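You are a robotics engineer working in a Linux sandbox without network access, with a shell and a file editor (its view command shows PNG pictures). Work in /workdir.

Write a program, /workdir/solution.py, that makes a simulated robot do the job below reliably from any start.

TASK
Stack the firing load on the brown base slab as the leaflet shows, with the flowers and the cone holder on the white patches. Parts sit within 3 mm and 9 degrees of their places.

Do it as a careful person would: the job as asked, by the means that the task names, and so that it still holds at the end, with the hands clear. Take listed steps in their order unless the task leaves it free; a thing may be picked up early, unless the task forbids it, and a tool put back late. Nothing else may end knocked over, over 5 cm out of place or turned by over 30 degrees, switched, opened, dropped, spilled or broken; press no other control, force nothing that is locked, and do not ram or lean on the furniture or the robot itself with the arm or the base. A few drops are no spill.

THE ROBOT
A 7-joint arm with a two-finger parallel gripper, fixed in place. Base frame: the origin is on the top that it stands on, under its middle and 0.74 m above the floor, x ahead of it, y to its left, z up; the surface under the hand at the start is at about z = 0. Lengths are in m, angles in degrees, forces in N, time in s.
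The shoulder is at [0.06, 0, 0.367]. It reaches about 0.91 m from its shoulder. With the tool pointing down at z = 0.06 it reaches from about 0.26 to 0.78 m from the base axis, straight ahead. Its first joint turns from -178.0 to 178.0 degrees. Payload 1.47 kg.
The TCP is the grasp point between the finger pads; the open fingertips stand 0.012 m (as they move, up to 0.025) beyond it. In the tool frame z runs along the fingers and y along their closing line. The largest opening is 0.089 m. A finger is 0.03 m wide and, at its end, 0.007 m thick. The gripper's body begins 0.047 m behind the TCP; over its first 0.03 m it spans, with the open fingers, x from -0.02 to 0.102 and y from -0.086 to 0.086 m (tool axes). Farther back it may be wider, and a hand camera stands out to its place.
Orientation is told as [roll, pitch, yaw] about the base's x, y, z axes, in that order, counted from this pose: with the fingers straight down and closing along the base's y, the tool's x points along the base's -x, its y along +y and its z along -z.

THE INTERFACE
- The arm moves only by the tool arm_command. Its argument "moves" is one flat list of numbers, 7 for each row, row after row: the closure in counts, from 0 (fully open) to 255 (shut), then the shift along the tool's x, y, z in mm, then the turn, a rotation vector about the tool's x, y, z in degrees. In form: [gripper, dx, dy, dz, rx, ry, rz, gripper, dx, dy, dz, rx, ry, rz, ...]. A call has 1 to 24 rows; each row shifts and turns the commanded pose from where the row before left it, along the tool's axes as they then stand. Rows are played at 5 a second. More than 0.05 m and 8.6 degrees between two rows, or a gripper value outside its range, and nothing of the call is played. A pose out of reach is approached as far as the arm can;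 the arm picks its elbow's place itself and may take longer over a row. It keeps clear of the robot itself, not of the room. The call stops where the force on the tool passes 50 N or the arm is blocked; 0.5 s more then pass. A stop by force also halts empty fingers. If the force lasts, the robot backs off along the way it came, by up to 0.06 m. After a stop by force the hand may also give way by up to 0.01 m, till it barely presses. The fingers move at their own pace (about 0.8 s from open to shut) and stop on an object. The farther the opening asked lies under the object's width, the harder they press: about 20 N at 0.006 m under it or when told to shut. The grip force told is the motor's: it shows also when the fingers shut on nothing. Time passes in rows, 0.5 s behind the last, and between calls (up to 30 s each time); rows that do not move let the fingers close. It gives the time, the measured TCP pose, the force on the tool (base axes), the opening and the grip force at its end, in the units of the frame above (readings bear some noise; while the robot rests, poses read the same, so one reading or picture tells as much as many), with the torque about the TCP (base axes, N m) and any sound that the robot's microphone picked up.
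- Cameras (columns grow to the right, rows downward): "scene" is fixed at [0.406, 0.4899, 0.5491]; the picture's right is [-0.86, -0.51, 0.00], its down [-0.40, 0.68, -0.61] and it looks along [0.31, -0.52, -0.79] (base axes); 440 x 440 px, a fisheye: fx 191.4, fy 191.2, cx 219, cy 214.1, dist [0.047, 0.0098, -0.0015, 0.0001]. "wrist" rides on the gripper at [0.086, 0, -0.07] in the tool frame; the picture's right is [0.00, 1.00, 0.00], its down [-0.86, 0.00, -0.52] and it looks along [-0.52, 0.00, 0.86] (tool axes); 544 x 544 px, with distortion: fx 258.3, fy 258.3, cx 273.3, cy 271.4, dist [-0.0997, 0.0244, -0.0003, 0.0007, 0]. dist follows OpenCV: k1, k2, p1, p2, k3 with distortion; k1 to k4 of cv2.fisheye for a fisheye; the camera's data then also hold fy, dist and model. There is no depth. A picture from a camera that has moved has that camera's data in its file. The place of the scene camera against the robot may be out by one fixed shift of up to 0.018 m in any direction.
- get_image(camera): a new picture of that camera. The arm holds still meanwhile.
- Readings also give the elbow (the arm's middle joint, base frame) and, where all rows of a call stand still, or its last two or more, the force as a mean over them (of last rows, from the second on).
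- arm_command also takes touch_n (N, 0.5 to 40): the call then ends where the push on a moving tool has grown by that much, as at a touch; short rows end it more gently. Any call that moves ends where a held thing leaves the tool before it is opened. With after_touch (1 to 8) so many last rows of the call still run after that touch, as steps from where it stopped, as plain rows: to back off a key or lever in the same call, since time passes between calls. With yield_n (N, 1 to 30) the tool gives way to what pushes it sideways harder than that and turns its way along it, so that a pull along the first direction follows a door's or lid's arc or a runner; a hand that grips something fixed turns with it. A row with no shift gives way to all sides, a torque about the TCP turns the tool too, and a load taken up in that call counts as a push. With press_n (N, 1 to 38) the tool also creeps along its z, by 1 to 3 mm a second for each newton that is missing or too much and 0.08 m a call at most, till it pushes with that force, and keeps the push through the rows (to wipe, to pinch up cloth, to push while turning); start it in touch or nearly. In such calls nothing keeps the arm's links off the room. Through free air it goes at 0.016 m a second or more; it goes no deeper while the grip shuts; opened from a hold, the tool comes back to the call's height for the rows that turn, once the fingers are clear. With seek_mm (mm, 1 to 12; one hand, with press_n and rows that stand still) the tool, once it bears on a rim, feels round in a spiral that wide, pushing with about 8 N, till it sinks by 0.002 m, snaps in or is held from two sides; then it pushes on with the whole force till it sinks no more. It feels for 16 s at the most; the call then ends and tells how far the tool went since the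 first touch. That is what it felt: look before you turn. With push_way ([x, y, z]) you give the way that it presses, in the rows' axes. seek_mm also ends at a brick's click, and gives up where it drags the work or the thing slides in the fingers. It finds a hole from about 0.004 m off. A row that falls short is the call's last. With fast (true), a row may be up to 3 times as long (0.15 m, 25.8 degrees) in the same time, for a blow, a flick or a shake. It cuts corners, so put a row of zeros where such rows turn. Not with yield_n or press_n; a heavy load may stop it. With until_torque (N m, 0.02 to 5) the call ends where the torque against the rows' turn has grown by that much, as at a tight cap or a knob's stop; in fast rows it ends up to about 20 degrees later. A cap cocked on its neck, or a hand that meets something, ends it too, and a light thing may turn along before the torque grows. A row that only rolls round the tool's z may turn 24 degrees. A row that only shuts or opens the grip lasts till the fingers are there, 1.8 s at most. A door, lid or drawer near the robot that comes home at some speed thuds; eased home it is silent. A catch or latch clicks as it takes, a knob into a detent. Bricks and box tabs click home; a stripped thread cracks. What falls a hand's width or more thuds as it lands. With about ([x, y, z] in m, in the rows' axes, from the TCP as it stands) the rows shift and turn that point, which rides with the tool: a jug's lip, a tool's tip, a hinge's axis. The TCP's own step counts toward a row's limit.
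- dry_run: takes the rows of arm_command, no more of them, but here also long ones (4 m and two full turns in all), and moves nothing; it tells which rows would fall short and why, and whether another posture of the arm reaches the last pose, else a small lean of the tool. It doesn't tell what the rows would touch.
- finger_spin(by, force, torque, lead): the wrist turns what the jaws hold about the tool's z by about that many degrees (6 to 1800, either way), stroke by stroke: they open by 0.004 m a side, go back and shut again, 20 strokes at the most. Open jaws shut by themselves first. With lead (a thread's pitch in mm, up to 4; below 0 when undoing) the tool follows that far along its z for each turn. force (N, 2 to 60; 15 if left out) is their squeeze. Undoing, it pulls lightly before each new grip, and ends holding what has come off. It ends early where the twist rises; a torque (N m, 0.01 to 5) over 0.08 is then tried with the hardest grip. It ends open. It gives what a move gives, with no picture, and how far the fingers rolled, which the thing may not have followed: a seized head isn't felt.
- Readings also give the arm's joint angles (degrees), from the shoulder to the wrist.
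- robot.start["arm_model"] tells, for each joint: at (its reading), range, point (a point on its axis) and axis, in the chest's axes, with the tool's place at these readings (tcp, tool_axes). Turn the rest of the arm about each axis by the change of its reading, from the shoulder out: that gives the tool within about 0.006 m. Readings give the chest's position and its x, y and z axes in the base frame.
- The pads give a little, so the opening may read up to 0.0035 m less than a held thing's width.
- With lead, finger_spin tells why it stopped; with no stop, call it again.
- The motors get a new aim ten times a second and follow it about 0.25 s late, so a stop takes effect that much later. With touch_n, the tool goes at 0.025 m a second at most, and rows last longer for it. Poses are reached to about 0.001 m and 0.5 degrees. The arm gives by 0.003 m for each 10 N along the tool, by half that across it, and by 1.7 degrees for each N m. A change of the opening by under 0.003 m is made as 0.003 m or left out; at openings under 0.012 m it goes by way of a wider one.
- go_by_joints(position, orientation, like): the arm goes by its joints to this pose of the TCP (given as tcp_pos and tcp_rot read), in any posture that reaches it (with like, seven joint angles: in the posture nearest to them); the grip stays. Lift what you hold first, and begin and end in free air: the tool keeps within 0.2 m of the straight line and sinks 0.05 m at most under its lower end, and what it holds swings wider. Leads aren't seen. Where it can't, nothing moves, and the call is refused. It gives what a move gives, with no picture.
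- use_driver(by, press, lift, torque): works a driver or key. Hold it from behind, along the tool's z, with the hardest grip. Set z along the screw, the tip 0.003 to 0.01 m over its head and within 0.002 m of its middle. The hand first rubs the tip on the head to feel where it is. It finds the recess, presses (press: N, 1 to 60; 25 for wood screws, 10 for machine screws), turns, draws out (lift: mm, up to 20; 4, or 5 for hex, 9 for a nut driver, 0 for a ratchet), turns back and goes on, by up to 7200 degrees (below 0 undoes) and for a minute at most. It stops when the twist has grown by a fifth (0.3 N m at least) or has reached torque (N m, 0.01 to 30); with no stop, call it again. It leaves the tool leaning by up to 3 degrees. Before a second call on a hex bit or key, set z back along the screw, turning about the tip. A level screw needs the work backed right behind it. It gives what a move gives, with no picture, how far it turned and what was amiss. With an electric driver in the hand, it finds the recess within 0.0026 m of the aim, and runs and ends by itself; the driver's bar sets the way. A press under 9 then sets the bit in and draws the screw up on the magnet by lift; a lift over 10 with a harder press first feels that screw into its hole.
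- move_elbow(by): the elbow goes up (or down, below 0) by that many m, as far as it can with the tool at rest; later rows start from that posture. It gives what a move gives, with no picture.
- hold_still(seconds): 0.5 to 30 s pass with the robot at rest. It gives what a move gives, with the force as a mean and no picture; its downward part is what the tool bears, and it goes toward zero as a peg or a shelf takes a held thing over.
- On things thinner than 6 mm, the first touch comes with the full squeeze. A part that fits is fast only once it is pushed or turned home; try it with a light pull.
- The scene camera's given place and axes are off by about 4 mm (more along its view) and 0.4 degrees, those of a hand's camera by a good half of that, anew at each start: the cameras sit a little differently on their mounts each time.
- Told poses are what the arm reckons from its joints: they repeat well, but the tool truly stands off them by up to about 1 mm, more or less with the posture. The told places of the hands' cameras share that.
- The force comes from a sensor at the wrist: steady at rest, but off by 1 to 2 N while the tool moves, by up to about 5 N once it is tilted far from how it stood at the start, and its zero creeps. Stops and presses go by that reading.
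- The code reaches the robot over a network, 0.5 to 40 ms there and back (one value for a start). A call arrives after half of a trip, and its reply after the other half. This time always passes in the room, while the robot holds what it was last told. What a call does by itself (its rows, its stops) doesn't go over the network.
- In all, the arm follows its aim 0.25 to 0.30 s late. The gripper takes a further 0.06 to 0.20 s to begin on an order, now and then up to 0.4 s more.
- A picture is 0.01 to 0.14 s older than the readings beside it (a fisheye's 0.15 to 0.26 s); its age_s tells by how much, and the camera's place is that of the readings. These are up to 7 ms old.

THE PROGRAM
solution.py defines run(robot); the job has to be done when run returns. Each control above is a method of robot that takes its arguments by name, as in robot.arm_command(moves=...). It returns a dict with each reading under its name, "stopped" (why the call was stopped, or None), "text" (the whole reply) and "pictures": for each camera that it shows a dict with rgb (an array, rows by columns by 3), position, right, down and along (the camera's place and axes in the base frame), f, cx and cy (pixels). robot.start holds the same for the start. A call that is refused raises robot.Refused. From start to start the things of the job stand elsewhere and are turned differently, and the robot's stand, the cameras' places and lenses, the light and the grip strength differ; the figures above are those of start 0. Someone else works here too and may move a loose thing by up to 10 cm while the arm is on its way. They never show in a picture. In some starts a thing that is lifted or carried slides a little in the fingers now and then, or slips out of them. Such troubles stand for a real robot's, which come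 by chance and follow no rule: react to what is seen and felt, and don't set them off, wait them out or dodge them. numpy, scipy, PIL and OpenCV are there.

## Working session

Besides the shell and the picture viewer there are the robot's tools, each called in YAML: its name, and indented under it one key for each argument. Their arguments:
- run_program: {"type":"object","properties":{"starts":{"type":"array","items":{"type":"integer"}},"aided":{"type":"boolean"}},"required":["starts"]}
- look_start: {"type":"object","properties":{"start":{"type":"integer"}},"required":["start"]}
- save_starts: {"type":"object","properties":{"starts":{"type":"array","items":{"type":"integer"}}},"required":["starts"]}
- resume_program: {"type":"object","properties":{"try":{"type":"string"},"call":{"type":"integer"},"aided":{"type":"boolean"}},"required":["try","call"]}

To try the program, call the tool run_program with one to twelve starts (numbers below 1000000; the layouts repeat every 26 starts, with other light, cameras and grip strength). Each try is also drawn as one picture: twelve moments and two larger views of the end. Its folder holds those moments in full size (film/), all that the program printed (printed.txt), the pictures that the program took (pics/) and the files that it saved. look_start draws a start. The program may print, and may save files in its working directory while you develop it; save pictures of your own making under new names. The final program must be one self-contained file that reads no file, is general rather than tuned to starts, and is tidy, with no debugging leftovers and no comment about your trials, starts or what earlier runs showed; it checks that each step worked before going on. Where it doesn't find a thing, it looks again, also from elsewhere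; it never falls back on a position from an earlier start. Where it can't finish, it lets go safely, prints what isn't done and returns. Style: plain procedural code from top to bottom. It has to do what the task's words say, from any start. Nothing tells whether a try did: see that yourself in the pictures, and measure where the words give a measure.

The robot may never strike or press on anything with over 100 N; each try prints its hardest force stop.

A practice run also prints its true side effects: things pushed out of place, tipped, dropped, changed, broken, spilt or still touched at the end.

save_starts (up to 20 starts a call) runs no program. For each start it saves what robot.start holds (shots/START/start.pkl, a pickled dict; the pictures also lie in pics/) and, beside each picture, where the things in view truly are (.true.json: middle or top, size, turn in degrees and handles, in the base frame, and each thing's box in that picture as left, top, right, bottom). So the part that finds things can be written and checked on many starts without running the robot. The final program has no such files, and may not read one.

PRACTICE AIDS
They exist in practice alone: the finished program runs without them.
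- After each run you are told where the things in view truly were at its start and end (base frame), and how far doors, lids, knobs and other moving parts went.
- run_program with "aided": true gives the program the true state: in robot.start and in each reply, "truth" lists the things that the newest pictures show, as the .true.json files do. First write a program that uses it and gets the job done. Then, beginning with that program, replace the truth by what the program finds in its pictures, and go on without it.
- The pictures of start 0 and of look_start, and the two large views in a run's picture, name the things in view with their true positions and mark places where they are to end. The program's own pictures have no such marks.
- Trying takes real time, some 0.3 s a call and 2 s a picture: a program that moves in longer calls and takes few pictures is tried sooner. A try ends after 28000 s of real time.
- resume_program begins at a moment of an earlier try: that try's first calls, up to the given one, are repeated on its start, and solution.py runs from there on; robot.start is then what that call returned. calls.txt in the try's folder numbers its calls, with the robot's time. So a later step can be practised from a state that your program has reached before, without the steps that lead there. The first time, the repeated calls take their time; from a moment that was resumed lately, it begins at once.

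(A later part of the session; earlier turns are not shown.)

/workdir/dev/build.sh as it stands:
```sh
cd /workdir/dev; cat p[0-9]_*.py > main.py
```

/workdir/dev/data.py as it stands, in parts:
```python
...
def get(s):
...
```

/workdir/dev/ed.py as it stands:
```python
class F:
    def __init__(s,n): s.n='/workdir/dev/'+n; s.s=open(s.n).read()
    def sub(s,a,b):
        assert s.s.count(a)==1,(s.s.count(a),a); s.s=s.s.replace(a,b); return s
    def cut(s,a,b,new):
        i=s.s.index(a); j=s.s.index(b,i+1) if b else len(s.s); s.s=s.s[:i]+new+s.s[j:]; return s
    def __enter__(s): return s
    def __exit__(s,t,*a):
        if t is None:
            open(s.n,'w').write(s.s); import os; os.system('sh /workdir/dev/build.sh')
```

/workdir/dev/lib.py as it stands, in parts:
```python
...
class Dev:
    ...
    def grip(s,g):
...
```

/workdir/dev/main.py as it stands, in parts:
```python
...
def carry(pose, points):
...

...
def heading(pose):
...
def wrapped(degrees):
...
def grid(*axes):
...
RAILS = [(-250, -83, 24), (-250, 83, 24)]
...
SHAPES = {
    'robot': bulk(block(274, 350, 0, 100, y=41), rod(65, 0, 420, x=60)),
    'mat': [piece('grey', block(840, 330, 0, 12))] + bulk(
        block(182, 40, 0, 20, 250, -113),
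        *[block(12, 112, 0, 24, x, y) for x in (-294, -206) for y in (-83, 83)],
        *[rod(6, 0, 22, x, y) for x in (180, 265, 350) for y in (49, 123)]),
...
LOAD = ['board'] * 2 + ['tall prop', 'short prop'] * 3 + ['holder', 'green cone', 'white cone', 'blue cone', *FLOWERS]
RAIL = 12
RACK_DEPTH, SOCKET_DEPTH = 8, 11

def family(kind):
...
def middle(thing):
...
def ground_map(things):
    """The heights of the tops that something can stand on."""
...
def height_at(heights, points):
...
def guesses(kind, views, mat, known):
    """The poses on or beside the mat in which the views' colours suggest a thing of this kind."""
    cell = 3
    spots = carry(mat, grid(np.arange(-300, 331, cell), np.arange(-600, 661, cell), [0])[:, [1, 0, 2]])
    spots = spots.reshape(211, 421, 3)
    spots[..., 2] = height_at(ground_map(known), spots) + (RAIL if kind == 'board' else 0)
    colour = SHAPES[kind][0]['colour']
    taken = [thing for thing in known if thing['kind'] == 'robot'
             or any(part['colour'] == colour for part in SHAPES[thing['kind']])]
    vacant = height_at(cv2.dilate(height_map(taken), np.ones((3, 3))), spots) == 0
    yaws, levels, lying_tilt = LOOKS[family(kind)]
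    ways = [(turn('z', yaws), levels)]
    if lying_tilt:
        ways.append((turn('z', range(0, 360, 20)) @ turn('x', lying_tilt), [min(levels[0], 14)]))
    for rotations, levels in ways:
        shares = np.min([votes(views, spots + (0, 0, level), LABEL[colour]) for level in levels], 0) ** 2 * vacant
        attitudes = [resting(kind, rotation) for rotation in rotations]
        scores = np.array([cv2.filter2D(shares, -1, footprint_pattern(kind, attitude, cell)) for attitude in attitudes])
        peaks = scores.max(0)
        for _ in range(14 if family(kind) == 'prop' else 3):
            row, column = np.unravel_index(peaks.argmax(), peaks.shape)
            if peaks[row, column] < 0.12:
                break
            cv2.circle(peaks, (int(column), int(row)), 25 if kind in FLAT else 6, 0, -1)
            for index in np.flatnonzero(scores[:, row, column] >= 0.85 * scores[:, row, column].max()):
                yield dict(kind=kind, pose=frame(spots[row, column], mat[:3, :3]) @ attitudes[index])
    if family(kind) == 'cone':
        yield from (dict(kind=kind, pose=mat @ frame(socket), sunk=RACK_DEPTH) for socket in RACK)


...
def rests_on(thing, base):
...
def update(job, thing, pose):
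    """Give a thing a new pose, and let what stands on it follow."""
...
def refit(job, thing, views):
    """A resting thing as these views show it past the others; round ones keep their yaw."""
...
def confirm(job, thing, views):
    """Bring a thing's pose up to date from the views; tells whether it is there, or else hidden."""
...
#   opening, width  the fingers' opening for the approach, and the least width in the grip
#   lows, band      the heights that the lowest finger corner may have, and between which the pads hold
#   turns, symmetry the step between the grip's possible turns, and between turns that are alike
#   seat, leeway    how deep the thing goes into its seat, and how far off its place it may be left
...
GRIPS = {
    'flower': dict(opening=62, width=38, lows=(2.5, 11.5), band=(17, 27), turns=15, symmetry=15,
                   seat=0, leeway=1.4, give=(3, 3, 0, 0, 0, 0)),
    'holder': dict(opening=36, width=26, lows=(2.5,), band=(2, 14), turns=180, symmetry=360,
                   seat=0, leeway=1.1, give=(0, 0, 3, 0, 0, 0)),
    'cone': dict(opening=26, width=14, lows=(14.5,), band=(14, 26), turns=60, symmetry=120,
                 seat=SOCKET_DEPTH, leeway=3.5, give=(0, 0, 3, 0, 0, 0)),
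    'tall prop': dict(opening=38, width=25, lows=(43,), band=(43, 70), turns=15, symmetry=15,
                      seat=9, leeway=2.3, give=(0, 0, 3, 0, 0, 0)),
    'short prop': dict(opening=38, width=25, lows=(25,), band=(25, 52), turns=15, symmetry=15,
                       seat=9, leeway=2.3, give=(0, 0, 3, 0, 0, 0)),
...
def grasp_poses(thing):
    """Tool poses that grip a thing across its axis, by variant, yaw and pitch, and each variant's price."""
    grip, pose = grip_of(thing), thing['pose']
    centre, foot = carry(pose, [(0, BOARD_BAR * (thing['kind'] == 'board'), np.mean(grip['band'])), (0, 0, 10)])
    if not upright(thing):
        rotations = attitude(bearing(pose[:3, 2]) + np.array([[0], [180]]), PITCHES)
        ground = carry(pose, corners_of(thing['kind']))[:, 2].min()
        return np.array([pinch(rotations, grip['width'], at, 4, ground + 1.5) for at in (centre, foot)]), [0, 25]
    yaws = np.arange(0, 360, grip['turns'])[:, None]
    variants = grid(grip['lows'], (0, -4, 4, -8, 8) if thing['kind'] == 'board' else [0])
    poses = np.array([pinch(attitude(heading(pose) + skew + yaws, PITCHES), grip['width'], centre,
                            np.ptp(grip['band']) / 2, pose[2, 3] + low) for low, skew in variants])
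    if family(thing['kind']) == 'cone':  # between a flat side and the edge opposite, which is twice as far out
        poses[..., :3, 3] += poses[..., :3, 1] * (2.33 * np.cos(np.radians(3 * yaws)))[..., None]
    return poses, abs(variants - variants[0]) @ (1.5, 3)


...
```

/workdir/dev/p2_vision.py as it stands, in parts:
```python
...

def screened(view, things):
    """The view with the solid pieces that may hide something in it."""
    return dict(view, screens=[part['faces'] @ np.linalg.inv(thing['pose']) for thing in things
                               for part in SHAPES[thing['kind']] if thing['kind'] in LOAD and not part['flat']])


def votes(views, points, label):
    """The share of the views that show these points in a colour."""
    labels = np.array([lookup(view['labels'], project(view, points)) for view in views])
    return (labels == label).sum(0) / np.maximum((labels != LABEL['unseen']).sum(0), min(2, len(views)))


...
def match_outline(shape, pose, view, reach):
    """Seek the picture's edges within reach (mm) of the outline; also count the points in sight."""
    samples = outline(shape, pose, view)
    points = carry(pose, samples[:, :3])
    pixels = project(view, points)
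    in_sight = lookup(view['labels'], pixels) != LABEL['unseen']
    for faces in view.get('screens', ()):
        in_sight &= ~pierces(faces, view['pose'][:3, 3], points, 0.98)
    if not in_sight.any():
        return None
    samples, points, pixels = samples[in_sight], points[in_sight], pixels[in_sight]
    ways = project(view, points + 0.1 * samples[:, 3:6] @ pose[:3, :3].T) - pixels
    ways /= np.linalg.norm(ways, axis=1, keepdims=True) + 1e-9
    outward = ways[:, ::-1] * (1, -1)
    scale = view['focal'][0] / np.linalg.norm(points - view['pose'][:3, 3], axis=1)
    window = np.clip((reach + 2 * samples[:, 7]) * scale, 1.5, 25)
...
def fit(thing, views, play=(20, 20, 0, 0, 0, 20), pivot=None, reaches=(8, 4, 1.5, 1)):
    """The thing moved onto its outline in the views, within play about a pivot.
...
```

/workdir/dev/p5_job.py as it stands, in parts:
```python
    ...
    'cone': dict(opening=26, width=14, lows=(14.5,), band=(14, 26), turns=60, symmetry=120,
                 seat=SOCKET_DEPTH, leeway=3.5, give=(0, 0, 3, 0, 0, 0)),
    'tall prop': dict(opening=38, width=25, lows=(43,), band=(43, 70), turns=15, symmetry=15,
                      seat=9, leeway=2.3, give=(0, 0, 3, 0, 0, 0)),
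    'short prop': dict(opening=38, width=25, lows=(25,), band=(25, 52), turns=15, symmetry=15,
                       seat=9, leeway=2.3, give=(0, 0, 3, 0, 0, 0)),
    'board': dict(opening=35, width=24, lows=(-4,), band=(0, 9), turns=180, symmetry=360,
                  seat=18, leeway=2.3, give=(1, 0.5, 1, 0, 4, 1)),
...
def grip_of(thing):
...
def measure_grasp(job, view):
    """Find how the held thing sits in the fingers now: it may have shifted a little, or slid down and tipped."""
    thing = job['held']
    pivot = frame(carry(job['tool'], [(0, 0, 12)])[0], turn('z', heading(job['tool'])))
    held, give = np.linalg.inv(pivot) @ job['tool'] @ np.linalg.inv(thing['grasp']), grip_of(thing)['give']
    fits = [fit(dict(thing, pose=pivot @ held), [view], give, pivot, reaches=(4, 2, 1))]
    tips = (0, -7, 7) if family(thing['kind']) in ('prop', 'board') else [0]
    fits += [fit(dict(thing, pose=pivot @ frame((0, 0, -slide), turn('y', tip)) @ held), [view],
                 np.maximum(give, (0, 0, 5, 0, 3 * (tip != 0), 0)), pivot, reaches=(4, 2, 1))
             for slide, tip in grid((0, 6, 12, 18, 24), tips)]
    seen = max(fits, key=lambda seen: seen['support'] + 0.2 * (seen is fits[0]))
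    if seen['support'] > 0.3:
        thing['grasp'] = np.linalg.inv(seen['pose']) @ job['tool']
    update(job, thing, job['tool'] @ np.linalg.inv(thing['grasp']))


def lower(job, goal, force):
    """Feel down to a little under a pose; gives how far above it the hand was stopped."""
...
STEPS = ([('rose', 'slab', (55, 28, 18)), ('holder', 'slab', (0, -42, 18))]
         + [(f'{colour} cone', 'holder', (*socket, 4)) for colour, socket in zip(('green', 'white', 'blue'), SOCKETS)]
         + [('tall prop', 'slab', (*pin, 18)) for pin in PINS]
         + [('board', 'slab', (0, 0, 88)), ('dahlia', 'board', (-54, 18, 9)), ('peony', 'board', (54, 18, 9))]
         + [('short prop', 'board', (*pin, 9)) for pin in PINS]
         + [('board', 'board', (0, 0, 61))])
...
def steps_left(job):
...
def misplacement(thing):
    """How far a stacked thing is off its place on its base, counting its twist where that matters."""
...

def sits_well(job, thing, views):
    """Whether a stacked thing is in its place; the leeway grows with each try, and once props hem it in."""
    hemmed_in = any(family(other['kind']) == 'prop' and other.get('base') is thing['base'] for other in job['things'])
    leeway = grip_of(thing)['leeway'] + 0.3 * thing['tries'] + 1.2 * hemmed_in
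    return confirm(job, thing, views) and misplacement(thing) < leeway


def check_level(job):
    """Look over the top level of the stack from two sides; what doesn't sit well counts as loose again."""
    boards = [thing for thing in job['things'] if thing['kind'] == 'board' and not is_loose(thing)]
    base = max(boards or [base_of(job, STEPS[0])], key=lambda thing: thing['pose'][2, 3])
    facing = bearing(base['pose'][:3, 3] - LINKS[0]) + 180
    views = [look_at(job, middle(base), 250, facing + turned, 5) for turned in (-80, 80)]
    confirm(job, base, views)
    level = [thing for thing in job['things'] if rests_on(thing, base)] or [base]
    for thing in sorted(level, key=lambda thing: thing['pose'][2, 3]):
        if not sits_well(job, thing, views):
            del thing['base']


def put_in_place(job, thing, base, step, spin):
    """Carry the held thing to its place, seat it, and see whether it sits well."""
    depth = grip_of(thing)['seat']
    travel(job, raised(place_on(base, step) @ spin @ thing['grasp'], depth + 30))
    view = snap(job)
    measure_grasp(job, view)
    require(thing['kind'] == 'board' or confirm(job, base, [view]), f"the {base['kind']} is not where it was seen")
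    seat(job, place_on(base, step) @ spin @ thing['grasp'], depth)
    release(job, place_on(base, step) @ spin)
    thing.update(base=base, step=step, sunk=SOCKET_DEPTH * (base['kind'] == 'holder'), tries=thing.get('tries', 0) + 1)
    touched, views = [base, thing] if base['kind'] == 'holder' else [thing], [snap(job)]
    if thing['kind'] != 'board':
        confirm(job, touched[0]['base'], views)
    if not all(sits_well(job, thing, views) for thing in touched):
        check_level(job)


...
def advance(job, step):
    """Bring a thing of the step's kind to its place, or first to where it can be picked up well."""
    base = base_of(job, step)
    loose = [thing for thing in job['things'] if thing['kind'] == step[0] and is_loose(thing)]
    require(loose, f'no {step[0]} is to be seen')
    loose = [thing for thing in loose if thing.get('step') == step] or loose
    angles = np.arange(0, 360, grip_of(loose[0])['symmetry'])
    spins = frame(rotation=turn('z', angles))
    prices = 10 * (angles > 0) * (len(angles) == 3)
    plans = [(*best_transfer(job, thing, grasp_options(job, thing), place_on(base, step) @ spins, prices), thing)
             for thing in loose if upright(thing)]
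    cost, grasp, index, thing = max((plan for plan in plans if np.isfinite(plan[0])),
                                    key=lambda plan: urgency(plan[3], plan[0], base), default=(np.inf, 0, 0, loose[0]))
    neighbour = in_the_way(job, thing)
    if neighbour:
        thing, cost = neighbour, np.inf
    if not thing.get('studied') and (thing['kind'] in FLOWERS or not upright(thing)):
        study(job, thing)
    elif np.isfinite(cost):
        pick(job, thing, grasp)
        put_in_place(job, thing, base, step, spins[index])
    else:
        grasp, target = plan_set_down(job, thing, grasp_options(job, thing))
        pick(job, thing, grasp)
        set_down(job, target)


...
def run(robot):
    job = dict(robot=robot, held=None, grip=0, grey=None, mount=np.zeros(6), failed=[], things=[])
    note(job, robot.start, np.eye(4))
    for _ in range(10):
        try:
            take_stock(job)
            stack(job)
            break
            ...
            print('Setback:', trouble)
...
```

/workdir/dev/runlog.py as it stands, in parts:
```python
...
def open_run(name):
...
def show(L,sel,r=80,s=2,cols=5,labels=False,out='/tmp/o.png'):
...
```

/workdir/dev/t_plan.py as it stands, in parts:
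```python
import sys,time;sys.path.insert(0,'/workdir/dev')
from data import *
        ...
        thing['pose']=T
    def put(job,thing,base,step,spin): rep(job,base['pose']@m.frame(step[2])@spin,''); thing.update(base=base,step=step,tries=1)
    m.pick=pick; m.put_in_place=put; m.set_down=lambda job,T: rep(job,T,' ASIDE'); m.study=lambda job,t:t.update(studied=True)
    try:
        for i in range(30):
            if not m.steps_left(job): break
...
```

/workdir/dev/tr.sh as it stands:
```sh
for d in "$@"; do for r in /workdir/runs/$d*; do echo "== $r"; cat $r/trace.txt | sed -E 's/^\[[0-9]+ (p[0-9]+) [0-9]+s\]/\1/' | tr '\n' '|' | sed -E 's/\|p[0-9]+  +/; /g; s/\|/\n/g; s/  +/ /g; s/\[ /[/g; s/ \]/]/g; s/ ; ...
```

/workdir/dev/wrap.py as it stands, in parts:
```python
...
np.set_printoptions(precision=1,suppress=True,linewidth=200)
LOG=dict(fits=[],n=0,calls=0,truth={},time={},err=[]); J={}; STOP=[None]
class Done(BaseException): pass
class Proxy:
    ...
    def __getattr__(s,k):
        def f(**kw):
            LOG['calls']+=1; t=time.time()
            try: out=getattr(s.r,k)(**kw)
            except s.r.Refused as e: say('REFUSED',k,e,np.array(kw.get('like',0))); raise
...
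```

```bash
cd /workdir/dev; grep -n "def urgency" -A8 p5_job.py; cat > /tmp/e.py <<'EOF'
import sys; sys.path.insert(0,'/workdir/dev')
from ed import F
with F('p5_job.py') as f:
    f.sub('''    'board': dict(opening=35, width=24, lows=(-4,),''','''    'board': dict(opening=35, width=24, lows=(-4, 1),''')
EOF
cat > /workdir/solution.py <<'EOF'
import sys; sys.path.insert(0,'/workdir/dev'); import wrap; from wrap import run
EOF
sed -n '/^def let_go/,/^# ---/p' p5_job.py
```

```text
309:def urgency(thing, cost, base):
310-    """What the growing load would shut in goes first: the harder board, and a prop that stands close by."""
311-    if thing['kind'] == 'board':
312-        return cost
313-    return max(200 - np.hypot(*(thing['pose'] - base['pose'])[:2, 3]), 0) - cost
314-
315-
316-def advance(job, step):
317-    """Bring a thing of the step's kind to its place, or first to where it can be picked up well."""
def let_go(job):
    """Free the hand and raise it: what it holds goes on the mat, or else straight down till it touches."""
    thing = job['held']
    try:
        if thing:
            set_down(job, plan_set_down(job, dict(thing, pose=np.eye(4)), (thing['grasp'][None], np.zeros(1)))[1])
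    except (RuntimeError, job['robot'].Refused):
        if job['held']:
            job['held'] = None
            glide(job, raised(job['aim'], -job['aim'][2, 3]), step=5, touch_n=6)
    if job['grip'] == 255:
        set_opening(job, job['width'] + 14)
    glide(job, raised(job['aim'], max(280 - job['aim'][2, 3], 0)), step=25)


# ------------------------------------------------------------------ the job
```

```bash
cd /workdir/dev; cat > /tmp/e.py <<'EOF'
import sys; sys.path.insert(0,'/workdir/dev')
from ed import F
with F('p5_job.py') as f:
    f.sub("lows=(2.5, 11.5)","lows={2.5: 0, 11.5: 14}").sub("lows=(2.5,)","lows={2.5: 0}").sub("lows=(14.5,)","lows={14.5: 0}")
    f.sub("lows=(43,)","lows={43: 0}").sub("lows=(25,)","lows={25: 0}").sub("lows=(-4,)","lows={-4: 0, 1: 100}")
    f.sub("#   lows, band      the heights that the lowest finger corner may have, and between which the pads hold\n","#   lows            the heights that the lowest finger corner may have, each with its price\n#   band            the heights between which the pads hold\n")
    f.sub("variants = grid(grip['lows'], (0, -4, 4, -8, 8) if thing['kind'] == 'board' else [0])","variants = grid(list(grip['lows']), (0, -4, 4, -8, 8) if thing['kind'] == 'board' else [0])")
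    f.sub("return poses, abs(variants - variants[0]) @ (1.5, 3)","return poses, [grip['lows'][low] + 3 * abs(skew) for low, skew in variants]")
with F('p2_vision.py') as f:
    f.sub('''    spots = carry(mat, grid(np.arange(-300, 331, cell), np.arange(-600, 661, cell), [0])[:, [1, 0, 2]])
    spots = spots.reshape(211, 421, 3)
    spots[..., 2] = height_at(ground_map(known), spots) + (RAIL if kind == 'board' else 0)
''','''    on_mat = grid(np.arange(-300, 331, cell), np.arange(-600, 661, cell), [0])[:, [1, 0, 2]].reshape(211, 421, 3)
    spots = carry(mat, on_mat)
    spots[..., 2] = height_at(ground_map(known), spots)
    if kind == 'board':
        spots[abs(on_mat[..., 0] - RAILS[0][0]) < 110, 2] = RAILS[0][2]
''')
with F('p1_geometry.py') as f:
    f.sub("RAIL = 12\n","")
EOF
python /tmp/e.py; grep -n "RAIL\b" main.py; python -c "import main"; python t_plan.py 8 14
```

```text
8 19 19s board: 79 p48 q4 35 > 6 p48 q4 124
14 19 19s board: 28 p48 q4 31 > 2 p48 q4 131
```

run_program:
  starts: [8,2]
  aided: true

```text
start 8: the program ran to its end; ended at 1841 s after 1481 calls; force stops 0; side effects: none; picture: runs/016_start8/film.png
truly, at the start (base frame, m): kiln base slab middle [0.48, 0.385, 0.026], turned 180.0 degrees; tall kiln prop middle [0.255, 0.48, 0.056], turned 67.0 degrees; tall kiln prop middle [0.084, 0.302, 0.056], turned -36.0 degrees; tall kiln prop middle [0.209, 0.422, 0.056], turned 90.0 degrees; kiln shelf board middle [0.73, 0.488, 0.029], turned 180.0 degrees; short kiln prop middle [0.606, 0.469, 0.047], turned 20.0 degrees; short kiln prop middle [0.194, 0.309, 0.047], turned -23.0 degrees; short kiln prop middle [0.203, 0.261, 0.047], turned 32.0 degrees; kiln shelf board middle [0.73, 0.323, 0.029], turned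 180.0 degrees; unfired rose middle [0.086, 0.545, 0.03], turned 26.0 degrees; unfired dahlia middle [0.082, 0.43, 0.028], turned -131.0 degrees; unfired peony middle [0.328, 0.46, 0.03], turned -34.0 degrees; cone holder middle [0.48, 0.515, 0.02], turned -180.0 degrees; green firing cone middle [0.16, 0.518, 0.041], turned 180.0 degrees; white firing cone middle [0.3, 0.518, 0.041], turned 180.0 degrees; blue firing cone middle [0.23, 0.518, 0.041], turned 180.0 degrees
truly, at the end (base frame, m): kiln base slab middle [0.48, 0.385, 0.026], turned 180.0 degrees; tall kiln prop middle [0.255, 0.48, 0.056], turned 67.0 degrees; tall kiln prop middle [0.084, 0.302, 0.056], turned -36.0 degrees; tall kiln prop middle [0.209, 0.422, 0.056], turned 90.0 degrees; kiln shelf board middle [0.73, 0.488, 0.029], turned 180.0 degrees; short kiln prop middle [0.606, 0.469, 0.047], turned 20.0 degrees; short kiln prop middle [0.194, 0.309, 0.047], turned -23.0 degrees; short kiln prop middle [0.203, 0.261, 0.047], turned 32.0 degrees; kiln shelf board middle [0.73, 0.323, 0.029], turned 180.0 degrees; unfired rose middle [0.427, 0.357, 0.048], turned 18.0 degrees; unfired dahlia middle [0.082, 0.43, 0.028], turned -131.0 degrees; unfired peony middle [0.328, 0.46, 0.03], turned -34.0 degrees; cone holder middle [0.479, 0.427, 0.038], turned 180.0 degrees; green firing cone middle [0.508, 0.427, 0.063], turned -180.0 degrees; white firing cone middle [0.479, 0.426, 0.063], turned 180.0 degrees; blue firing cone middle [0.448, 0.43, 0.063], turned 60.0 degrees
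Setback: the holder is not where it was seen
Setback: the holder is not where it was seen
Setback: the holder is not where it was seen
Not done: the tall prop is not in its place on the slab.
Not done: the tall prop is not in its place on the slab.
Not done: the tall prop is not in its place on the slab.
Not done: the board is not in its place on the slab.
Not done: the dahlia is not in its place on the board.
Not done: the peony is not in its place on the board.
Not done: the short prop is not in its place on the board.
Not done: the short prop is not in its place on the board.
Not done: the short prop is not in its place on the board.
Not done: the board is not in its place on the board.
calls 1481 pics 305 2641s {'arm_command': 1424, 'go_by_joints': 567, 'hold_still': 325, 'get_image': 230}

start 2: the program ran to its end; ended at 2340 s after 1801 calls; force stops 0; side effects: none; picture: runs/016_start2/film.png
truly, at the start (base frame, m): kiln base slab middle [0.628, -0.076, 0.026], turned 142.0 degrees; tall kiln prop middle [0.509, -0.128, 0.056], turned 27.0 degrees; tall kiln prop middle [0.441, 0.303, 0.056], turned 140.0 degrees; tall kiln prop middle [0.293, 0.175, 0.056], turned -116.0 degrees; kiln shelf board middle [0.855, -0.172, 0.029], turned 135.0 degrees; short kiln prop middle [0.263, -0.002, 0.013], turned -50.0 degrees; short kiln prop middle [0.348, 0.089, 0.047], turned -2.0 degrees; short kiln prop middle [0.389, 0.144, 0.047], turned -120.0 degrees; kiln shelf board middle [0.738, -0.288, 0.029], turned 135.0 degrees; unfired rose middle [0.442, 0.174, 0.03], turned -135.0 degrees; unfired dahlia middle [0.381, 0.223, 0.028], turned -80.0 degrees; unfired peony middle [0.516, 0.133, 0.03], turned -131.0 degrees; cone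 holder middle [0.643, 0.088, 0.02], turned 159.0 degrees; green firing cone middle [0.477, 0.255, 0.041], turned 135.0 degrees; white firing cone middle [0.575, 0.155, 0.041], turned 135.0 degrees; blue firing cone middle [0.526, 0.205, 0.041], turned 135.0 degrees
truly, at the end (base frame, m): kiln base slab middle [0.628, -0.076, 0.026], turned 142.0 degrees; tall kiln prop middle [0.509, -0.128, 0.056], turned 27.0 degrees; tall kiln prop middle [0.442, 0.303, 0.056], turned 140.0 degrees; tall kiln prop middle [0.293, 0.175, 0.056], turned -116.0 degrees; kiln shelf board middle [0.855, -0.172, 0.029], turned 135.0 degrees; short kiln prop middle [0.263, -0.002, 0.013], turned -50.0 degrees; short kiln prop middle [0.348, 0.089, 0.047], turned -2.0 degrees; short kiln prop middle [0.389, 0.144, 0.047], turned -120.0 degrees; kiln shelf board middle [0.738, -0.288, 0.029], turned 135.0 degrees; unfired rose middle [0.568, -0.065, 0.048], turned -58.0 degrees; unfired dahlia middle [0.381, 0.223, 0.028], turned -80.0 degrees; unfired peony middle [0.516, 0.133, 0.03], turned -131.0 degrees; cone holder middle [0.654, -0.043, 0.038], turned 142.0 degrees; green firing cone middle [0.676, -0.062, 0.063], turned 142.0 degrees; white firing cone middle [0.654, -0.044, 0.063], turned 142.0 degrees; blue firing cone middle [0.631, -0.026, 0.063], turned 142.0 degrees
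Setback: the holder is not where it was seen
Setback: the holder slipped out of the fingers
Not done: the tall prop is not in its place on the slab.
Not done: the tall prop is not in its place on the slab.
Not done: the tall prop is not in its place on the slab.
Not done: the board is not in its place on the slab.
Not done: the dahlia is not in its place on the board.
Not done: the peony is not in its place on the board.
Not done: the short prop is not in its place on the board.
Not done: the short prop is not in its place on the board.
Not done: the short prop is not in its place on the board.
Not done: the board is not in its place on the board.
calls 1801 pics 364 3345s {'arm_command': 1825, 'go_by_joints': 731, 'hold_still': 400, 'get_image': 282}
```

```bash
cd /workdir/dev; sh tr.sh 016_start2 | cut -c1-330 | head -40
```

```text
== /workdir/runs/016_start2
p9 survey peony 0.54, short prop L 0.59 19
p13 mount [0.08, -0.93, -0.7, -0.17, -0.04, -0.03]
p16 study rose s0.70 tilt 0
p16 PICK rose [444 174 30] y-175 p0; rose s0.76/17 [-0.2 -0.]; w43.1; hand s0.96 [-0. -1.9 0.]; slab s0.77 [-0.2 0.3]; gap 0.2 [0.8 -0.4]; slab s0.87 [0.1 -0.1]; rose s0.95/19 [0.8 -0.8]; off [-1.1 0.1]
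p19 PICK holder [643 88 19] y-201 p0; holder s0.91 [-0. -0.1]; w26.0; hand s0.69 [0. 0. 0.4]; slab s0.68 [0.7 -0.]; gap -0.1 [0.2 0.3]; slab s0.59 [-0.1 0.2]; holder s0.92 [0.1 0.5]; off [0.2 -0.5]
p22 PICK green [479 257 41] y-227 p0; green s0.85 [0.4 -0.1]; w14.1; hand s0.49 [-0. 0. 2.1]; holder s0.88 [-0.1 -0.2]; gap -0.2 [0.4 -1.2]; slab s0.64 [-0. -0.5]; holder s0.68 [0.2 -0.1]; green s0.88 [0.3 -0.5]; off [-0.8 0.4]
p25 PICK white [577 157 41] y-225 p0; white s0.84 [0.1 0.2]; w14.1; hand s0.14 [0. 0. 0.]; holder s0.56 [-0.3 0.4]; gap 10.0 [0.1 -0.7]; gap -0.1 [0.7 0.4]; slab s0.65 [0.3 0.3]; holder s0.40 [-0.3 -0.1]; white s0.87 [-0.3 1.]; off [1.1 -0.4]
p28 PICK blue [528 207 41] y-226 p0; blue s0.85 [0.8 -0.3]; w13.6; hand s0.32 [0. -0. -0.6]; holder s0.60 [-0.3 0.1]; gap 0.5 [-0.1 0.5]; slab s0.68 [-0.2 0.2]; holder s0.35 [0.6 0.2]; blue s0.84 [-0.5 0.7]; off [0.7 -1.]
p31 CHECK; slab s0.78 [-0.5 -0.3]; rose s0.62/33 [-0.1 0.5]; holder s0.31 [0.6 0.1]; green s0.91 [-0.2 0.6]; blue s0.90 [0.3 -0.]; white s0.90 [0.3 -0.3]
p33 PICK holder [654 -42 37] y-219 p0; holder s0.35 [0.4 0.3]
p34 ## Setback: the holder is not where it was seen
p34 CHECK; slab s0.78 [-0. 0.2]; rose s0.65/33 [0.1 -0.1]
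p42 survey short prop L 0.70 19
p42 PICK holder [654 -42 37] y-39 p6; holder s0.46 [0.6 -0.1]; w26.0; hand s0.15 [0. 0. 0.]; slab s0.76 [-0.3 0.3]; gap -0.3 [-0.3 0.2]; slab s0.73 [0.1 -0.]; holder s0.54 [-0.2 0.3]; off [0.4 -0.1]
p45 CHECK; slab s0.76 [0.4 -0.3]; rose s0.64/33 [-0.1 0.]; holder s0.28 [0.3 0.1]; green s0.89 [-0.4 0.2]; white s0.89 [-0.4 0.3]; blue s0.91 [-0.4 0.4]
p47 PICK holder [654 -43 37] y-38 p6; holder s0.55 [-0.3 0.1]; w26.0; hand s0.15 [0. 0. 0.]; slab s0.75 [-0.4 0.1]; gap 0.2 [0.4 0.2]; slab s0.72 [0. -0.1]; holder s0.44 [0.5 0.2]; off [-0.2 -0.5]
p50 CHECK; slab s0.77 [0.1 0.1]; holder s0.32 [0.1 0.2]; rose s0.60/33 [0. -0.]; green s0.89 [-0. 0.1]; white s0.89 [-0. 0.1]; blue s0.95 [-0.1 -0.1]
p52 PICK holder [655 -43 37] y-38 p6; holder s0.56 [-0.1 -0.1]; w26.0; hand s0.14 [0. 0. 0.]; slab s0.72 [-0.2 -0.]; gap -0.1 [0.6 -0.5]; slab s0.73 [-0.1 0.1]; holder s0.59 [-0.3 -0.4]; off [0. 0.5]
p55 CHECK; slab s0.79 [0.4 -0.4]; rose s0.62/33 [-0.2 0.1]; holder s0.33 [0.1 -0.1]; green s0.91 [-0. -0.2]; white s0.90 [-0. -0.2]; blue s0.93 [-0. -0.2]
p57 PICK holder [654 -44 37] y-38 p6; holder s0.44 [-0.2 0.3]; w26.0; hand s0.14 [0. 0. 0.]; slab s0.71 [-0.3 0.4]; gap -0.1 [0.3 0.1]; slab s0.72 [-0. -0.2]; holder s0.43 [0.2 0.3]; off [0.1 -0.3]
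p60 CHECK; slab s0.75 [0.3 -0.1]; rose s0.62/33 [0.3 -0.2]; holder s0.33 [0.2 0.2]; green s0.91 [-0.1 -0.1]; white s0.87 [0. 0.]; blue s0.90 [-0. 0.1]
p62 PICK holder [654 -43 37] y-38 p6; holder s0.46 [-0. 0.1]; w26.0; hand s0.07 [0. 0. 0.]; slab s0.78 [-0.3 0.3]; gap -0.1 [0.3 -0.2]; slab s0.75 [-0. -0.3]; holder s0.47 [-0.1 0.3]; off [0.3 -0.2]
p65 CHECK; slab s0.78 [0.3 0.1]; rose s0.67/33 [-0.1 0.3]; holder s0.29 [0.3 0.2]; white s0.89 [-0. -0.4]; green s0.92 [-0.1 -0.1]; blue s0.89 [0.1 -0.4]
p67 PICK holder [654 -43 37] y-38 p6; holder s0.44 [-0. -0.2]; w26.0; hand s0.12 [0. 0. 0.]; slab s0.65 [-0.3 0.1]; gap -0.0 [0.5 -0.2]; slab s0.73 [0. -0.]; holder s0.38 [-0.2 0.2]; off [0.3 -0.1]
p70 CHECK; slab s0.78 [0.3 -0.2]; rose s0.63/33 [0.1 -0.1]; holder s0.33 [0.2 0.2]; green s0.92 [0. 0.1]; white s0.90 [0. 0.2]; blue s0.88 [-0.1 0.2]
p72 PICK holder [654 -43 37] y-38 p6; holder s0.45 [-0.3 0.1]; w26.0; hand s0.15 [0. 0. 0.]; slab s0.73 [-0.4 0.2]; gap 0.1 [0.5 -0.3]; slab s0.74 [0. -0.]; holder s0.45 [0.5 -0.3]; off [-0.6 -0.1]
p75 CHECK; slab s0.74 [0.2 0.]; rose s0.63/33 [0.1 -0.2]; holder s0.33 [0.3 0.1]; green s0.90 [0. -0.2]; blue s0.92 [0.2 0.1]; white s0.86 [0. -0.]
p77 PICK holder [655 -43 37] y-38 p6; holder s0.45 [0.1 -0.1]; w26.0; hand s0.11 [0. 0. 0.]; slab s0.72 [-0.4 0.]; gap 0.2 [0.2 0.2]; slab s0.74 [0.1 0.1]; holder s0.42 [0.1 0.4]; off [0.1 -0.3]
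p80 CHECK; slab s0.79 [0.3 -0.3]; rose s0.64/33 [-0.1 0.1]; holder s0.29 [0.1 0.2]; white s0.87 [-0.2 0.1]; green s0.91 [-0.1 0.3]; blue s0.93 [-0.2 -0.1]
p82 PICK holder [654 -43 37] y-38 p6; holder s0.45 [-0.2 0.1]; w26.0; hand s0.08 [0. 0. 0.]; slab s0.71 [-0.2 0.4]; gap 0.5 [0.5 -0.3]; slab s0.73 [-0. 0.]; holder s0.42 [0.4 0.1]; off [-0.3 -0.3]
p85 CHECK; slab s0.79 [0.4 -0.5]; rose s0.65/33 [-0.2 0.2]; holder s0.30 [0. 0.2]; green s0.89 [-0. -0.]; white s0.84 [-0. -0.]; blue s0.82 [-0.2 -0.4]
p87 PICK holder [655 -43 37] y-38 p6; holder s0.36 [-0.1 0.2]; w26.0; hand s0.07 [0. 0. 0.]; slab s0.74 [-0.4 0.8]; gap 0.3 [0.6 -0.3]; slab s0.72 [0.1 -0.4]; holder s0.36 [0. 0.6]; off [0.3 -0.5]
p90 CHECK; slab s0.81 [0.2 -0.1]; rose s0.65/33 [0.1 -0.3]; holder s0.32 [0.2 0.2]; white s0.89 [0.2 0.1]; green s0.92 [0.2 -0.1]; blue s0.89 [0.3 0.3]
p92 PICK holder [654 -42 37] y-38 p6; holder s0.48 [-0.3 -0.]; w26.0; hand s0.16 [0. 0. 0.]; slab s0.78 [-0.4 0.1]; gap -0.2 [-0.1 -0.4]; slab s0.72 [0.2 -0.1]; holder s0.49 [0.1 -0.1]; off [-0.1 0.]
p95 CHECK; slab s0.79 [0.2 -0.2]; rose s0.62/33 [-0.2 0.3]; holder s0.27 [0.1 0.3]; green s0.92 [-0.2 -0.]; blue s0.88 [-0.1 -0.2]; white s0.87 [-0.1 -0.1]
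p97 PICK holder [655 -43 37] y-39 p6; holder s0.43 [-0.3 0.2]; w26.0; hand s0.05 [0. 0. 0.]; slab s0.72 [-0.3 0.3]; gap -0.1 [0.7 0.2]; slab s0.73 [-0. -0.]; holder s0.37 [0.2 0.3]; off [-0. -0.3]
p100 CHECK; slab s0.79 [0.3 -0.1]; rose s0.67/33 [0.3 -0.2]; holder s0.32 [0.2 0.2]; green s0.90 [0.2 0.1]; blue s0.88 [0.2 0.2]; white s0.90 [0.2 0.2]
p102 PICK holder [655 -43 37] y-38 p6; holder s0.56 [-0.1 -0.3]; w26.0; hand s0.16 [0. 0. 0.]; slab s0.75 [-0.3 0.1]; gap -0.2 [0. 0.5]; slab s0.72 [0.1 -0.]; holder s0.38 [0. 0.8]; off [0.5 -0.6]
p105 CHECK; slab s0.78 [0.2 -0.1]; rose s0.59/33 [0.1 -0.]; holder s0.29 [0.2 0.2]; white s0.89 [-0.1 0.]; green s0.89 [-0.1 -0.]; blue s0.95 [-0.1 0.3]
```

```bash
cd /workdir/dev; cat > /tmp/s.py <<'EOF'
import sys;sys.path.insert(0,'/workdir/dev')
from runlog import *
L=open_run('016_start2')
show(L,lambda tag,t,n:t['kind']=='holder' and n in (22,31,32,33),r=70,s=2,cols=4,labels=True)
print(L['grey'])
EOF
python /tmp/s.py; sh tr.sh 016_start8 | cut -c1-330 | head -14
```

```text
[88. 87. 84.]
== /workdir/runs/016_start8
p9 survey white cone 0.57, short prop 0.57, short prop 0.55, blue cone 0.55, tall prop 0.54, tall prop 0.53, tall prop 0.53, short prop 0.51, rose 0.42, peony 0.31 19
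p13 mount [1.6, 0.23, -3.53, -0.16, -0.11, -0.37]
p16 study rose s0.77 tilt 0
p16 PICK rose [85 545 30] y-172 p0; rose s0.87/19 [-0.9 -0.1]; w45.5; hand s0.84 [0.4 0.4 0.]; slab s0.79 [-0.3 -0.1]; gap -0.0 [0.9 0.1]; slab s0.76 [0. 0.1]; rose s0.88/20 [0.7 0.3]; off [-0.7 -0.3]
p19 PICK holder [480 516 19] y-180 p0; holder s0.97 [-0.5 -0.]; w26.1; hand s0.86 [-0. 0. 0.8]; slab s0.75 [0.6 0.1]; gap -0.3 [-0.3 0.8]; slab s0.71 [-0.5 0.1]; holder s0.94 [0.3 1.1]; off [-0.3 -1.1]
p22 PICK green [160 520 41] y-178 p0; green s0.92 [0.2 0.1]; w13.5; hand s0.31 [0. -0. 2.1]; holder s0.82 [0. -0.]; gap 2.1 [0.5 0.5]; gap 2.1 [0.5 0.3]; slab s0.80 [0.1 -0.]; holder s0.64 [0.1 0.2]
p25 CHECK; slab s0.73 [0.1 0.1]; holder s0.75 [-0.1 -0.1]; rose s0.65/31 [0. 0.1]; green s0.88 [0.1 0.3]; off [0.1 0.4]
p27 PICK holder [481 429 37] y-181 p0; holder s0.75 [0.2 -0.1]; w26.1; hand s0.19 [0. 0. 0.]; slab s0.78 [0.2 -0.2]; gap 0.3 [-0.1 0.6]; slab s0.71 [-0.2 0.3]; holder s0.65 [0.2 0.3]; off [-0.2 -0.3]
p30 PICK white [300 520 41] y-178 p0; white s0.83 [-0.2 0.1]; w13.5; hand s0.15 [0. 0. 0.]; holder s0.55 [0. 0.]; gap 0.0 [0.4 0.1]; slab s0.78 [0.2 0.1]; holder s0.40 [0.1 0.2]; white s0.81 [0.1 -0.2]; off [-0.2 -0.]
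p33 PICK blue [230 520 41] y-57 p0; blue s0.94 [0. -0.]; w13.5; hand s0.38 [0. 0. 0.5]; holder s0.52 [-0.2 -0.1]; gap 0.3 [0. -0.1]; slab s0.71 [0. -0.4]; holder s0.33 [1. 0.1]
p36 CHECK; slab s0.73 [-0.1 0.3]; holder s0.38 [1.5 0.4]; rose s0.63/31 [-0.1 -0.1]; green s0.91 [0. -0.2]; white s0.81 [0.1 -0.3]; blue s0.87 [0.1 -0.2]; off [0. 0.9]
p38 PICK holder [482 429 37] y-180 p0; holder s0.42 [-0.8 -0.5]; w26.1; hand s0.12 [0. 0. 0.]; slab s0.79 [-0. -0.]; gap 0.6 [0.3 0.6]; slab s0.72 [0. -0.3]; holder s0.35 [0.6 0.9]
p41 CHECK; slab s0.75 [-0.1 0.3]; holder s0.37 [1. 1.]; rose s0.60/31 [0.2 0.2]; green s0.91 [0. 0.]; white s0.85 [0. -0.]; blue s0.88 [0.1 0.]; off [-1. -1.]
```

View /tmp/o.png

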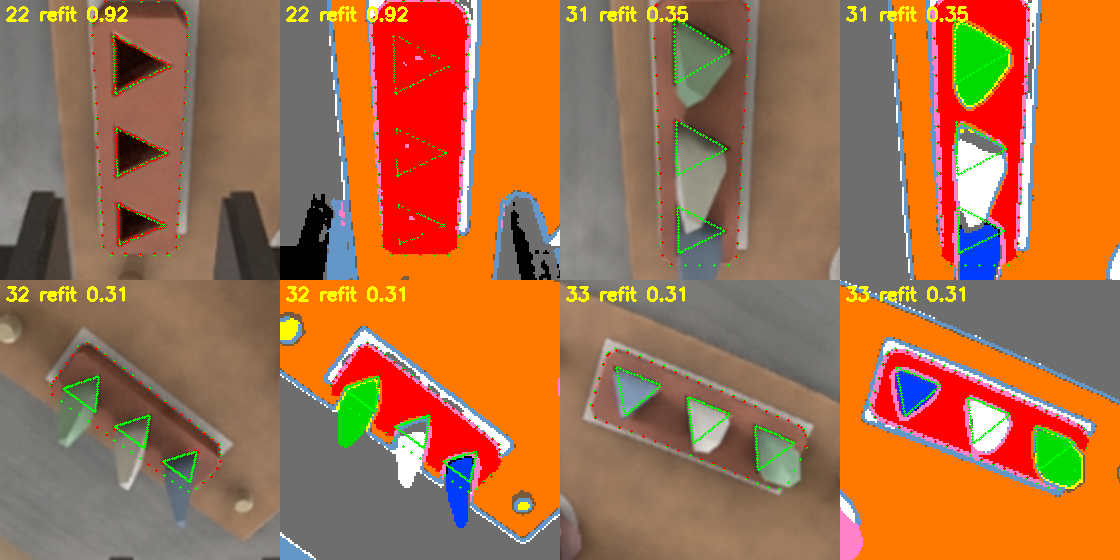

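```bash
cd /workdir/dev; cat > /tmp/e.py <<'EOF'
import sys; sys.path.insert(0,'/workdir/dev')
from ed import F
with F('p2_vision.py') as f:
    f.cut("def screened","def votes",'''def screened(view, things):
    """The view with the solid pieces that may hide something in it, each 2 mm wider than it is."""
    solids = [(part['faces'], thing['pose']) for thing in things for part in SHAPES[thing['kind']]
              if thing['kind'] in LOAD and not part['flat']]
    return dict(view, screens=[(faces - np.outer(np.hypot(*faces.T[:2]), (0, 0, 0, 2))) @ np.linalg.inv(pose)
                               for faces, pose in solids])


''')
    f.sub("points, 0.98)","points, 0.997)")
with F('p5_job.py') as f:
    f.sub('''    held, give = np.linalg.inv(pivot) @ job['tool'] @ np.linalg.inv(thing['grasp']), grip_of(thing)['give']
''','''    update(job, thing, job['tool'] @ np.linalg.inv(thing['grasp']))
    view = screened(view, [other for other in job['things'] if rests_on(other, thing)])
    held, give = np.linalg.inv(pivot) @ thing['pose'], grip_of(thing)['give']
''')
    f.sub("fits = [fit(dict(thing, pose=pivot @ held), [view]","fits = [fit(thing, [view]")
    f.sub('''        thing['grasp'] = np.linalg.inv(seen['pose']) @ job['tool']
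    update(job, thing, job['tool'] @ np.linalg.inv(thing['grasp']))
''','''        thing['grasp'] = np.linalg.inv(seen['pose']) @ job['tool']
        update(job, thing, seen['pose'])
''')
with F('wrap.py') as f:
    f.sub("LOG['calls']+=1; t=time.time()","LOG['calls']+=1; t=time.time()\n            if LOG['calls']>LIMIT[0] or os.path.exists('/workdir/dev/HALT'): raise Done")
    f.sub("STOP=[None]","STOP=[None]; LIMIT=[1000]")
EOF
python /tmp/e.py; cat > t_replay.py <<'EOF'
from runlog import *
# replay logged refits with the present vision code: RUN lo hi [kind]
L=open_run(sys.argv[1]); lo,hi=int(sys.argv[2]),int(sys.argv[3]); want=sys.argv[4:]
S=[t['pose'] for tag,t,ns in L['fits'] if t['kind']=='slab'][0]; Si=np.linalg.inv(S)
def near(t,n):
    c=m.middle(t) if 'cone' not in t['kind'] else m.carry(t['pose'],[(0,2.33,29.1)])[0]
    tr=min(L['truth'][n],key=lambda o:np.linalg.norm(np.array(o['centre'])*1000-c)); return c,np.array(tr['centre'])*1000,tr
for i,(tag,t,ns) in enumerate(L['fits']):
    if tag!='refit' or not lo<=ns[0]<=hi or (want and not any(w in t['kind'] for w in want)): continue
    th={}
    for tg,o,n2 in L['fits']:
        if n2[0]<=ns[0] and tg=='refit' and o['kind']!=t['kind'] and o['kind'] not in ('tall prop','short prop','board'): th[o['kind']]=o
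    r=m.refit(dict(things=list(th.values())),t,[view(L,n) for n in ns]); c,e,tr=near(r,ns[0]); c0=near(t,ns[0])[0]
    print(ns,t['kind'],f"s{t['support']:.2f}>{r['support']:.2f}/{r['in_sight']}",'err',((c0-e)[:2]).round(1),((c-e)[:2]).round(1),f"yaw {m.wrapped(m.heading(r['pose'])-tr['yaw']):.1f}")
EOF
python t_replay.py 016_start2 21 34 holder cone; python t_replay.py 016_start8 21 43 holder slab
```

```text
[22] holder s0.92>0.92/192 err [ 0.8 -0.3] [ 0.8 -0.3] yaw -0.5
[23] green cone s0.85>0.90/48 err [ 1.  -0.2] [ 1.  -0.1] yaw 1.0
[24] holder s0.88>0.39/179 err [ 0.7 -0.5] [ 0.7 -0.5] yaw -0.3
[25] holder s0.68>0.97/96 err [ 0.8 -0.1] [ 0.8 -0.1] yaw -0.5
[25] green cone s0.88>0.88/48 err [ 1.6 -1.1] [ 1.6 -1.1] yaw -1.0
[26] white cone s0.84>0.82/48 err [0.5 0.6] [0.5 0.6] yaw -0.9
[27] holder s0.56>0.46/112 err [0.5 0.3] [0.5 0.3] yaw -0.3
[28] holder s0.40>0.96/45 err [ 0.6 -0.5] [ 0.7 -0.4] yaw -0.4
[28] white cone s0.87>0.94/40 err [ 1.1 -0.2] [ 1.1 -0.2] yaw -0.6
[29] blue cone s0.85>0.88/48 err [ 1.3 -0.1] [ 1.2 -0.1] yaw 1.5
[30] holder s0.60>0.94/51 err [ 0.3 -0.3] [ 0.3 -0.5] yaw -0.2
[31] holder s0.35>1.00/43 err [0.6 0.1] [0.5 0.1] yaw 0.4
[31] blue cone s0.84>0.94/36 err [0.7 0.1] [0.7 0.1] yaw -0.2
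[32, 33] holder s0.31>1.00/73 err [ 0.8 -0.2] [ 0.8 -0.3] yaw 0.2
[32, 33] green cone s0.91>0.91/96 err [0.7 0.2] [0.7 0.2] yaw -0.3
[32, 33] blue cone s0.90>0.90/92 err [ 0.6 -0.2] [ 0.6 -0.2] yaw -1.3
[32, 33] white cone s0.90>0.90/96 err [ 0.  -0.3] [ 0.  -0.3] yaw 0.1
[34] holder s0.35>1.00/43 err [ 0.6 -0. ] [0.6 0. ] yaw 0.3
[21] slab s0.75>0.52/261 err [0.7 0.4] [0.7 0.4] yaw 0.1
[22] slab s0.71>0.76/239 err [0.1 0.5] [0.1 0.5] yaw -0.0
[22] holder s0.94>0.94/192 err [0.4 0.6] [0.4 0.6] yaw 0.0
[24] holder s0.82>0.37/186 err [0.5 0.6] [0.5 0.6] yaw -0.4
[25] slab s0.80>0.85/234 err [0.2 0.4] [0.2 0.4] yaw 0.1
[25] holder s0.64>0.53/192 err [0.6 0.8] [0.6 0.8] yaw -0.7
[26, 27] slab s0.73>0.78/472 err [0.3 0.6] [0.3 0.6] yaw -0.0
[26, 27] holder s0.75>0.94/277 err [0.7 0.8] [0.7 0.8] yaw -0.6
[28] holder s0.75>0.96/116 err [0.8 0.7] [0.8 0.6] yaw -0.5
[29] slab s0.78>0.58/238 err [0.5 0.3] [0.5 0.3] yaw 0.1
[30] slab s0.71>0.74/233 err [0.3 0.6] [0.3 0.6] yaw 0.0
[30] holder s0.65>0.94/101 err [ 0.5 -0.1] [ 0.4 -0.1] yaw -0.1
[32] holder s0.55>0.44/113 err [ 0.5 -0.1] [ 0.5 -0.1] yaw -0.2
[33] slab s0.78>0.83/242 err [0.5 0.7] [0.5 0.7] yaw -0.0
[33] holder s0.40>1.00/46 err [-0.2  0.2] [-0.3  0.3] yaw -0.2
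[35] holder s0.52>0.90/67 err [-0.4  0.1] [-0.4  0.1] yaw -0.4
[36] slab s0.71>0.68/241 err [0.5 0.3] [0.5 0.3] yaw -0.0
[36] holder s0.33>0.62/69 err [-0.3 -0.1] [-0.4 -0.1] yaw -0.1
[37, 38] slab s0.73>0.77/470 err [0.5 0.7] [0.5 0.7] yaw -0.0
[37, 38] holder s0.38>1.00/72 err [0.1 0.5] [0.1 0.5] yaw -0.4
[39] holder s0.42>0.98/44 err [-0.7  0. ] [-0.7  0. ] yaw -0.2
[40] slab s0.79>0.81/170 err [0.4 0.6] [0.4 0.6] yaw 0.1
[41] slab s0.72>0.87/189 err [0.4 0.3] [0.5 0.3] yaw 0.1
[41] holder s0.35>0.98/44 err [-0.   0.2] [-0.   0.2] yaw 0.3
[42, 43] slab s0.75>0.80/474 err [0.3 0.6] [0.3 0.6] yaw -0.0
[42, 43] holder s0.37>0.94/72 err [0.3 0.6] [0.3 0.6] yaw -0.1
```

```bash
cd /workdir/dev; sh tr.sh 016_start2 | grep -B2 -A3 "slipped" | cut -c1-300; cat > /tmp/e.py <<'EOF'
import sys; sys.path.insert(0,'/workdir/dev')
from ed import F
with F('p5_job.py') as f:
    f.cut("def sits_well","def check_level",'''def sits_well(job, thing, views):
    """Whether a stacked thing is in its place; the leeway grows with each try and with each later step."""
    later_steps = len(STEPS) - len(steps_left(job)) - STEPS.index(thing['step']) - 1
    leeway = grip_of(thing)['leeway'] + 0.3 * job['tries'].count(thing['step']) + 0.15 * max(later_steps, 0)
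    return confirm(job, thing, views) and misplacement(thing) < leeway


''')
    f.sub('''    thing.update(base=base, step=step, sunk=SOCKET_DEPTH * (base['kind'] == 'holder'), tries=thing.get('tries', 0) + 1)
''','''    thing.update(base=base, step=step, sunk=SOCKET_DEPTH * (base['kind'] == 'holder'))
    job['tries'].append(step)
''')
    f.sub("failed=[], things=[])","failed=[], tries=[], things=[])")
    f.s=f.s.replace("leeway=2.3","leeway=3").replace("leeway=3.5","leeway=3")
    f.sub("prices = 10 * (angles > 0) * (len(angles) == 3)","prices = 150 * (angles > 0) * (family(step[0]) == 'cone')")
EOF
python /tmp/e.py; sed -i "s/out.append(f\"{thing\['kind'\]}{tag}/out.append(f\"{thing['kind']}{tag}/; s/def put(job,thing,base,step,spin): rep(job,base\['pose'\]@m.frame(step\[2\])@spin,'')/def put(job,thing,base,step,spin): rep(job,base['pose']@m.frame(step[2])@spin,' SPIN' if 'cone' in step[0] and spin[0,0]<0.9 else '')/; s/for i in range(30):/for i in range(int(os.environ.get('N',30))):/; s/^import sys,time/import os,sys,time/" t_plan.py; (N=7 python t_plan.py 0 1 2 3 4 5 6 7 8 9 10 11 12 > /tmp/pl1.txt 2>&1 &  N=7 python t_plan.py 14 16 17 18 19 20 21 22 23 24 25 > /tmp/pl2.txt 2>&1; wait); cat /tmp/pl1.txt /tmp/pl2.txt | grep cone
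```

```text
p132 PICK holder [654 -43 37] y-38 p6; holder s0.37 [-0.3 0.2]
p133 STOP arm_command stopped in row 3: the held thing left the tool; the commanded pose is now the measured one
p133 ## Setback: the holder slipped out of the fingers
p133 CHECK; slab s0.78 [0. 0.1]; rose s0.66/33 [0.2 -0.]
p141 survey short prop L 0.61 19
p141 PICK holder [654 -43 37] y-38 p6; holder s0.36 [0.9 -0.3]; w26.0; hand s0.11 [0. 0. 0.]; slab s0.66 [-0.5 0.1]; gap 0.1 [0.5 -0.2]; slab s0.72 [0.1 0.]; holder s0.49 [-0.2 -0.]; off [0.1 0.1]
7 19 8s blue cone SPIN: 14 p0 q4 118 > 29 p0 q4 106
8 19 8s blue cone: 59 p12 q4 112 > 59 p12 q4 109
9 19 8s white cone SPIN: 6 p0 q4 106 > 29 p0 q4 98 | blue cone: 119 p0 q4 113 > 29 p0 q4 104
20 19 9s white cone SPIN: 2 p0 q4 110 > 29 p0 q4 100
```

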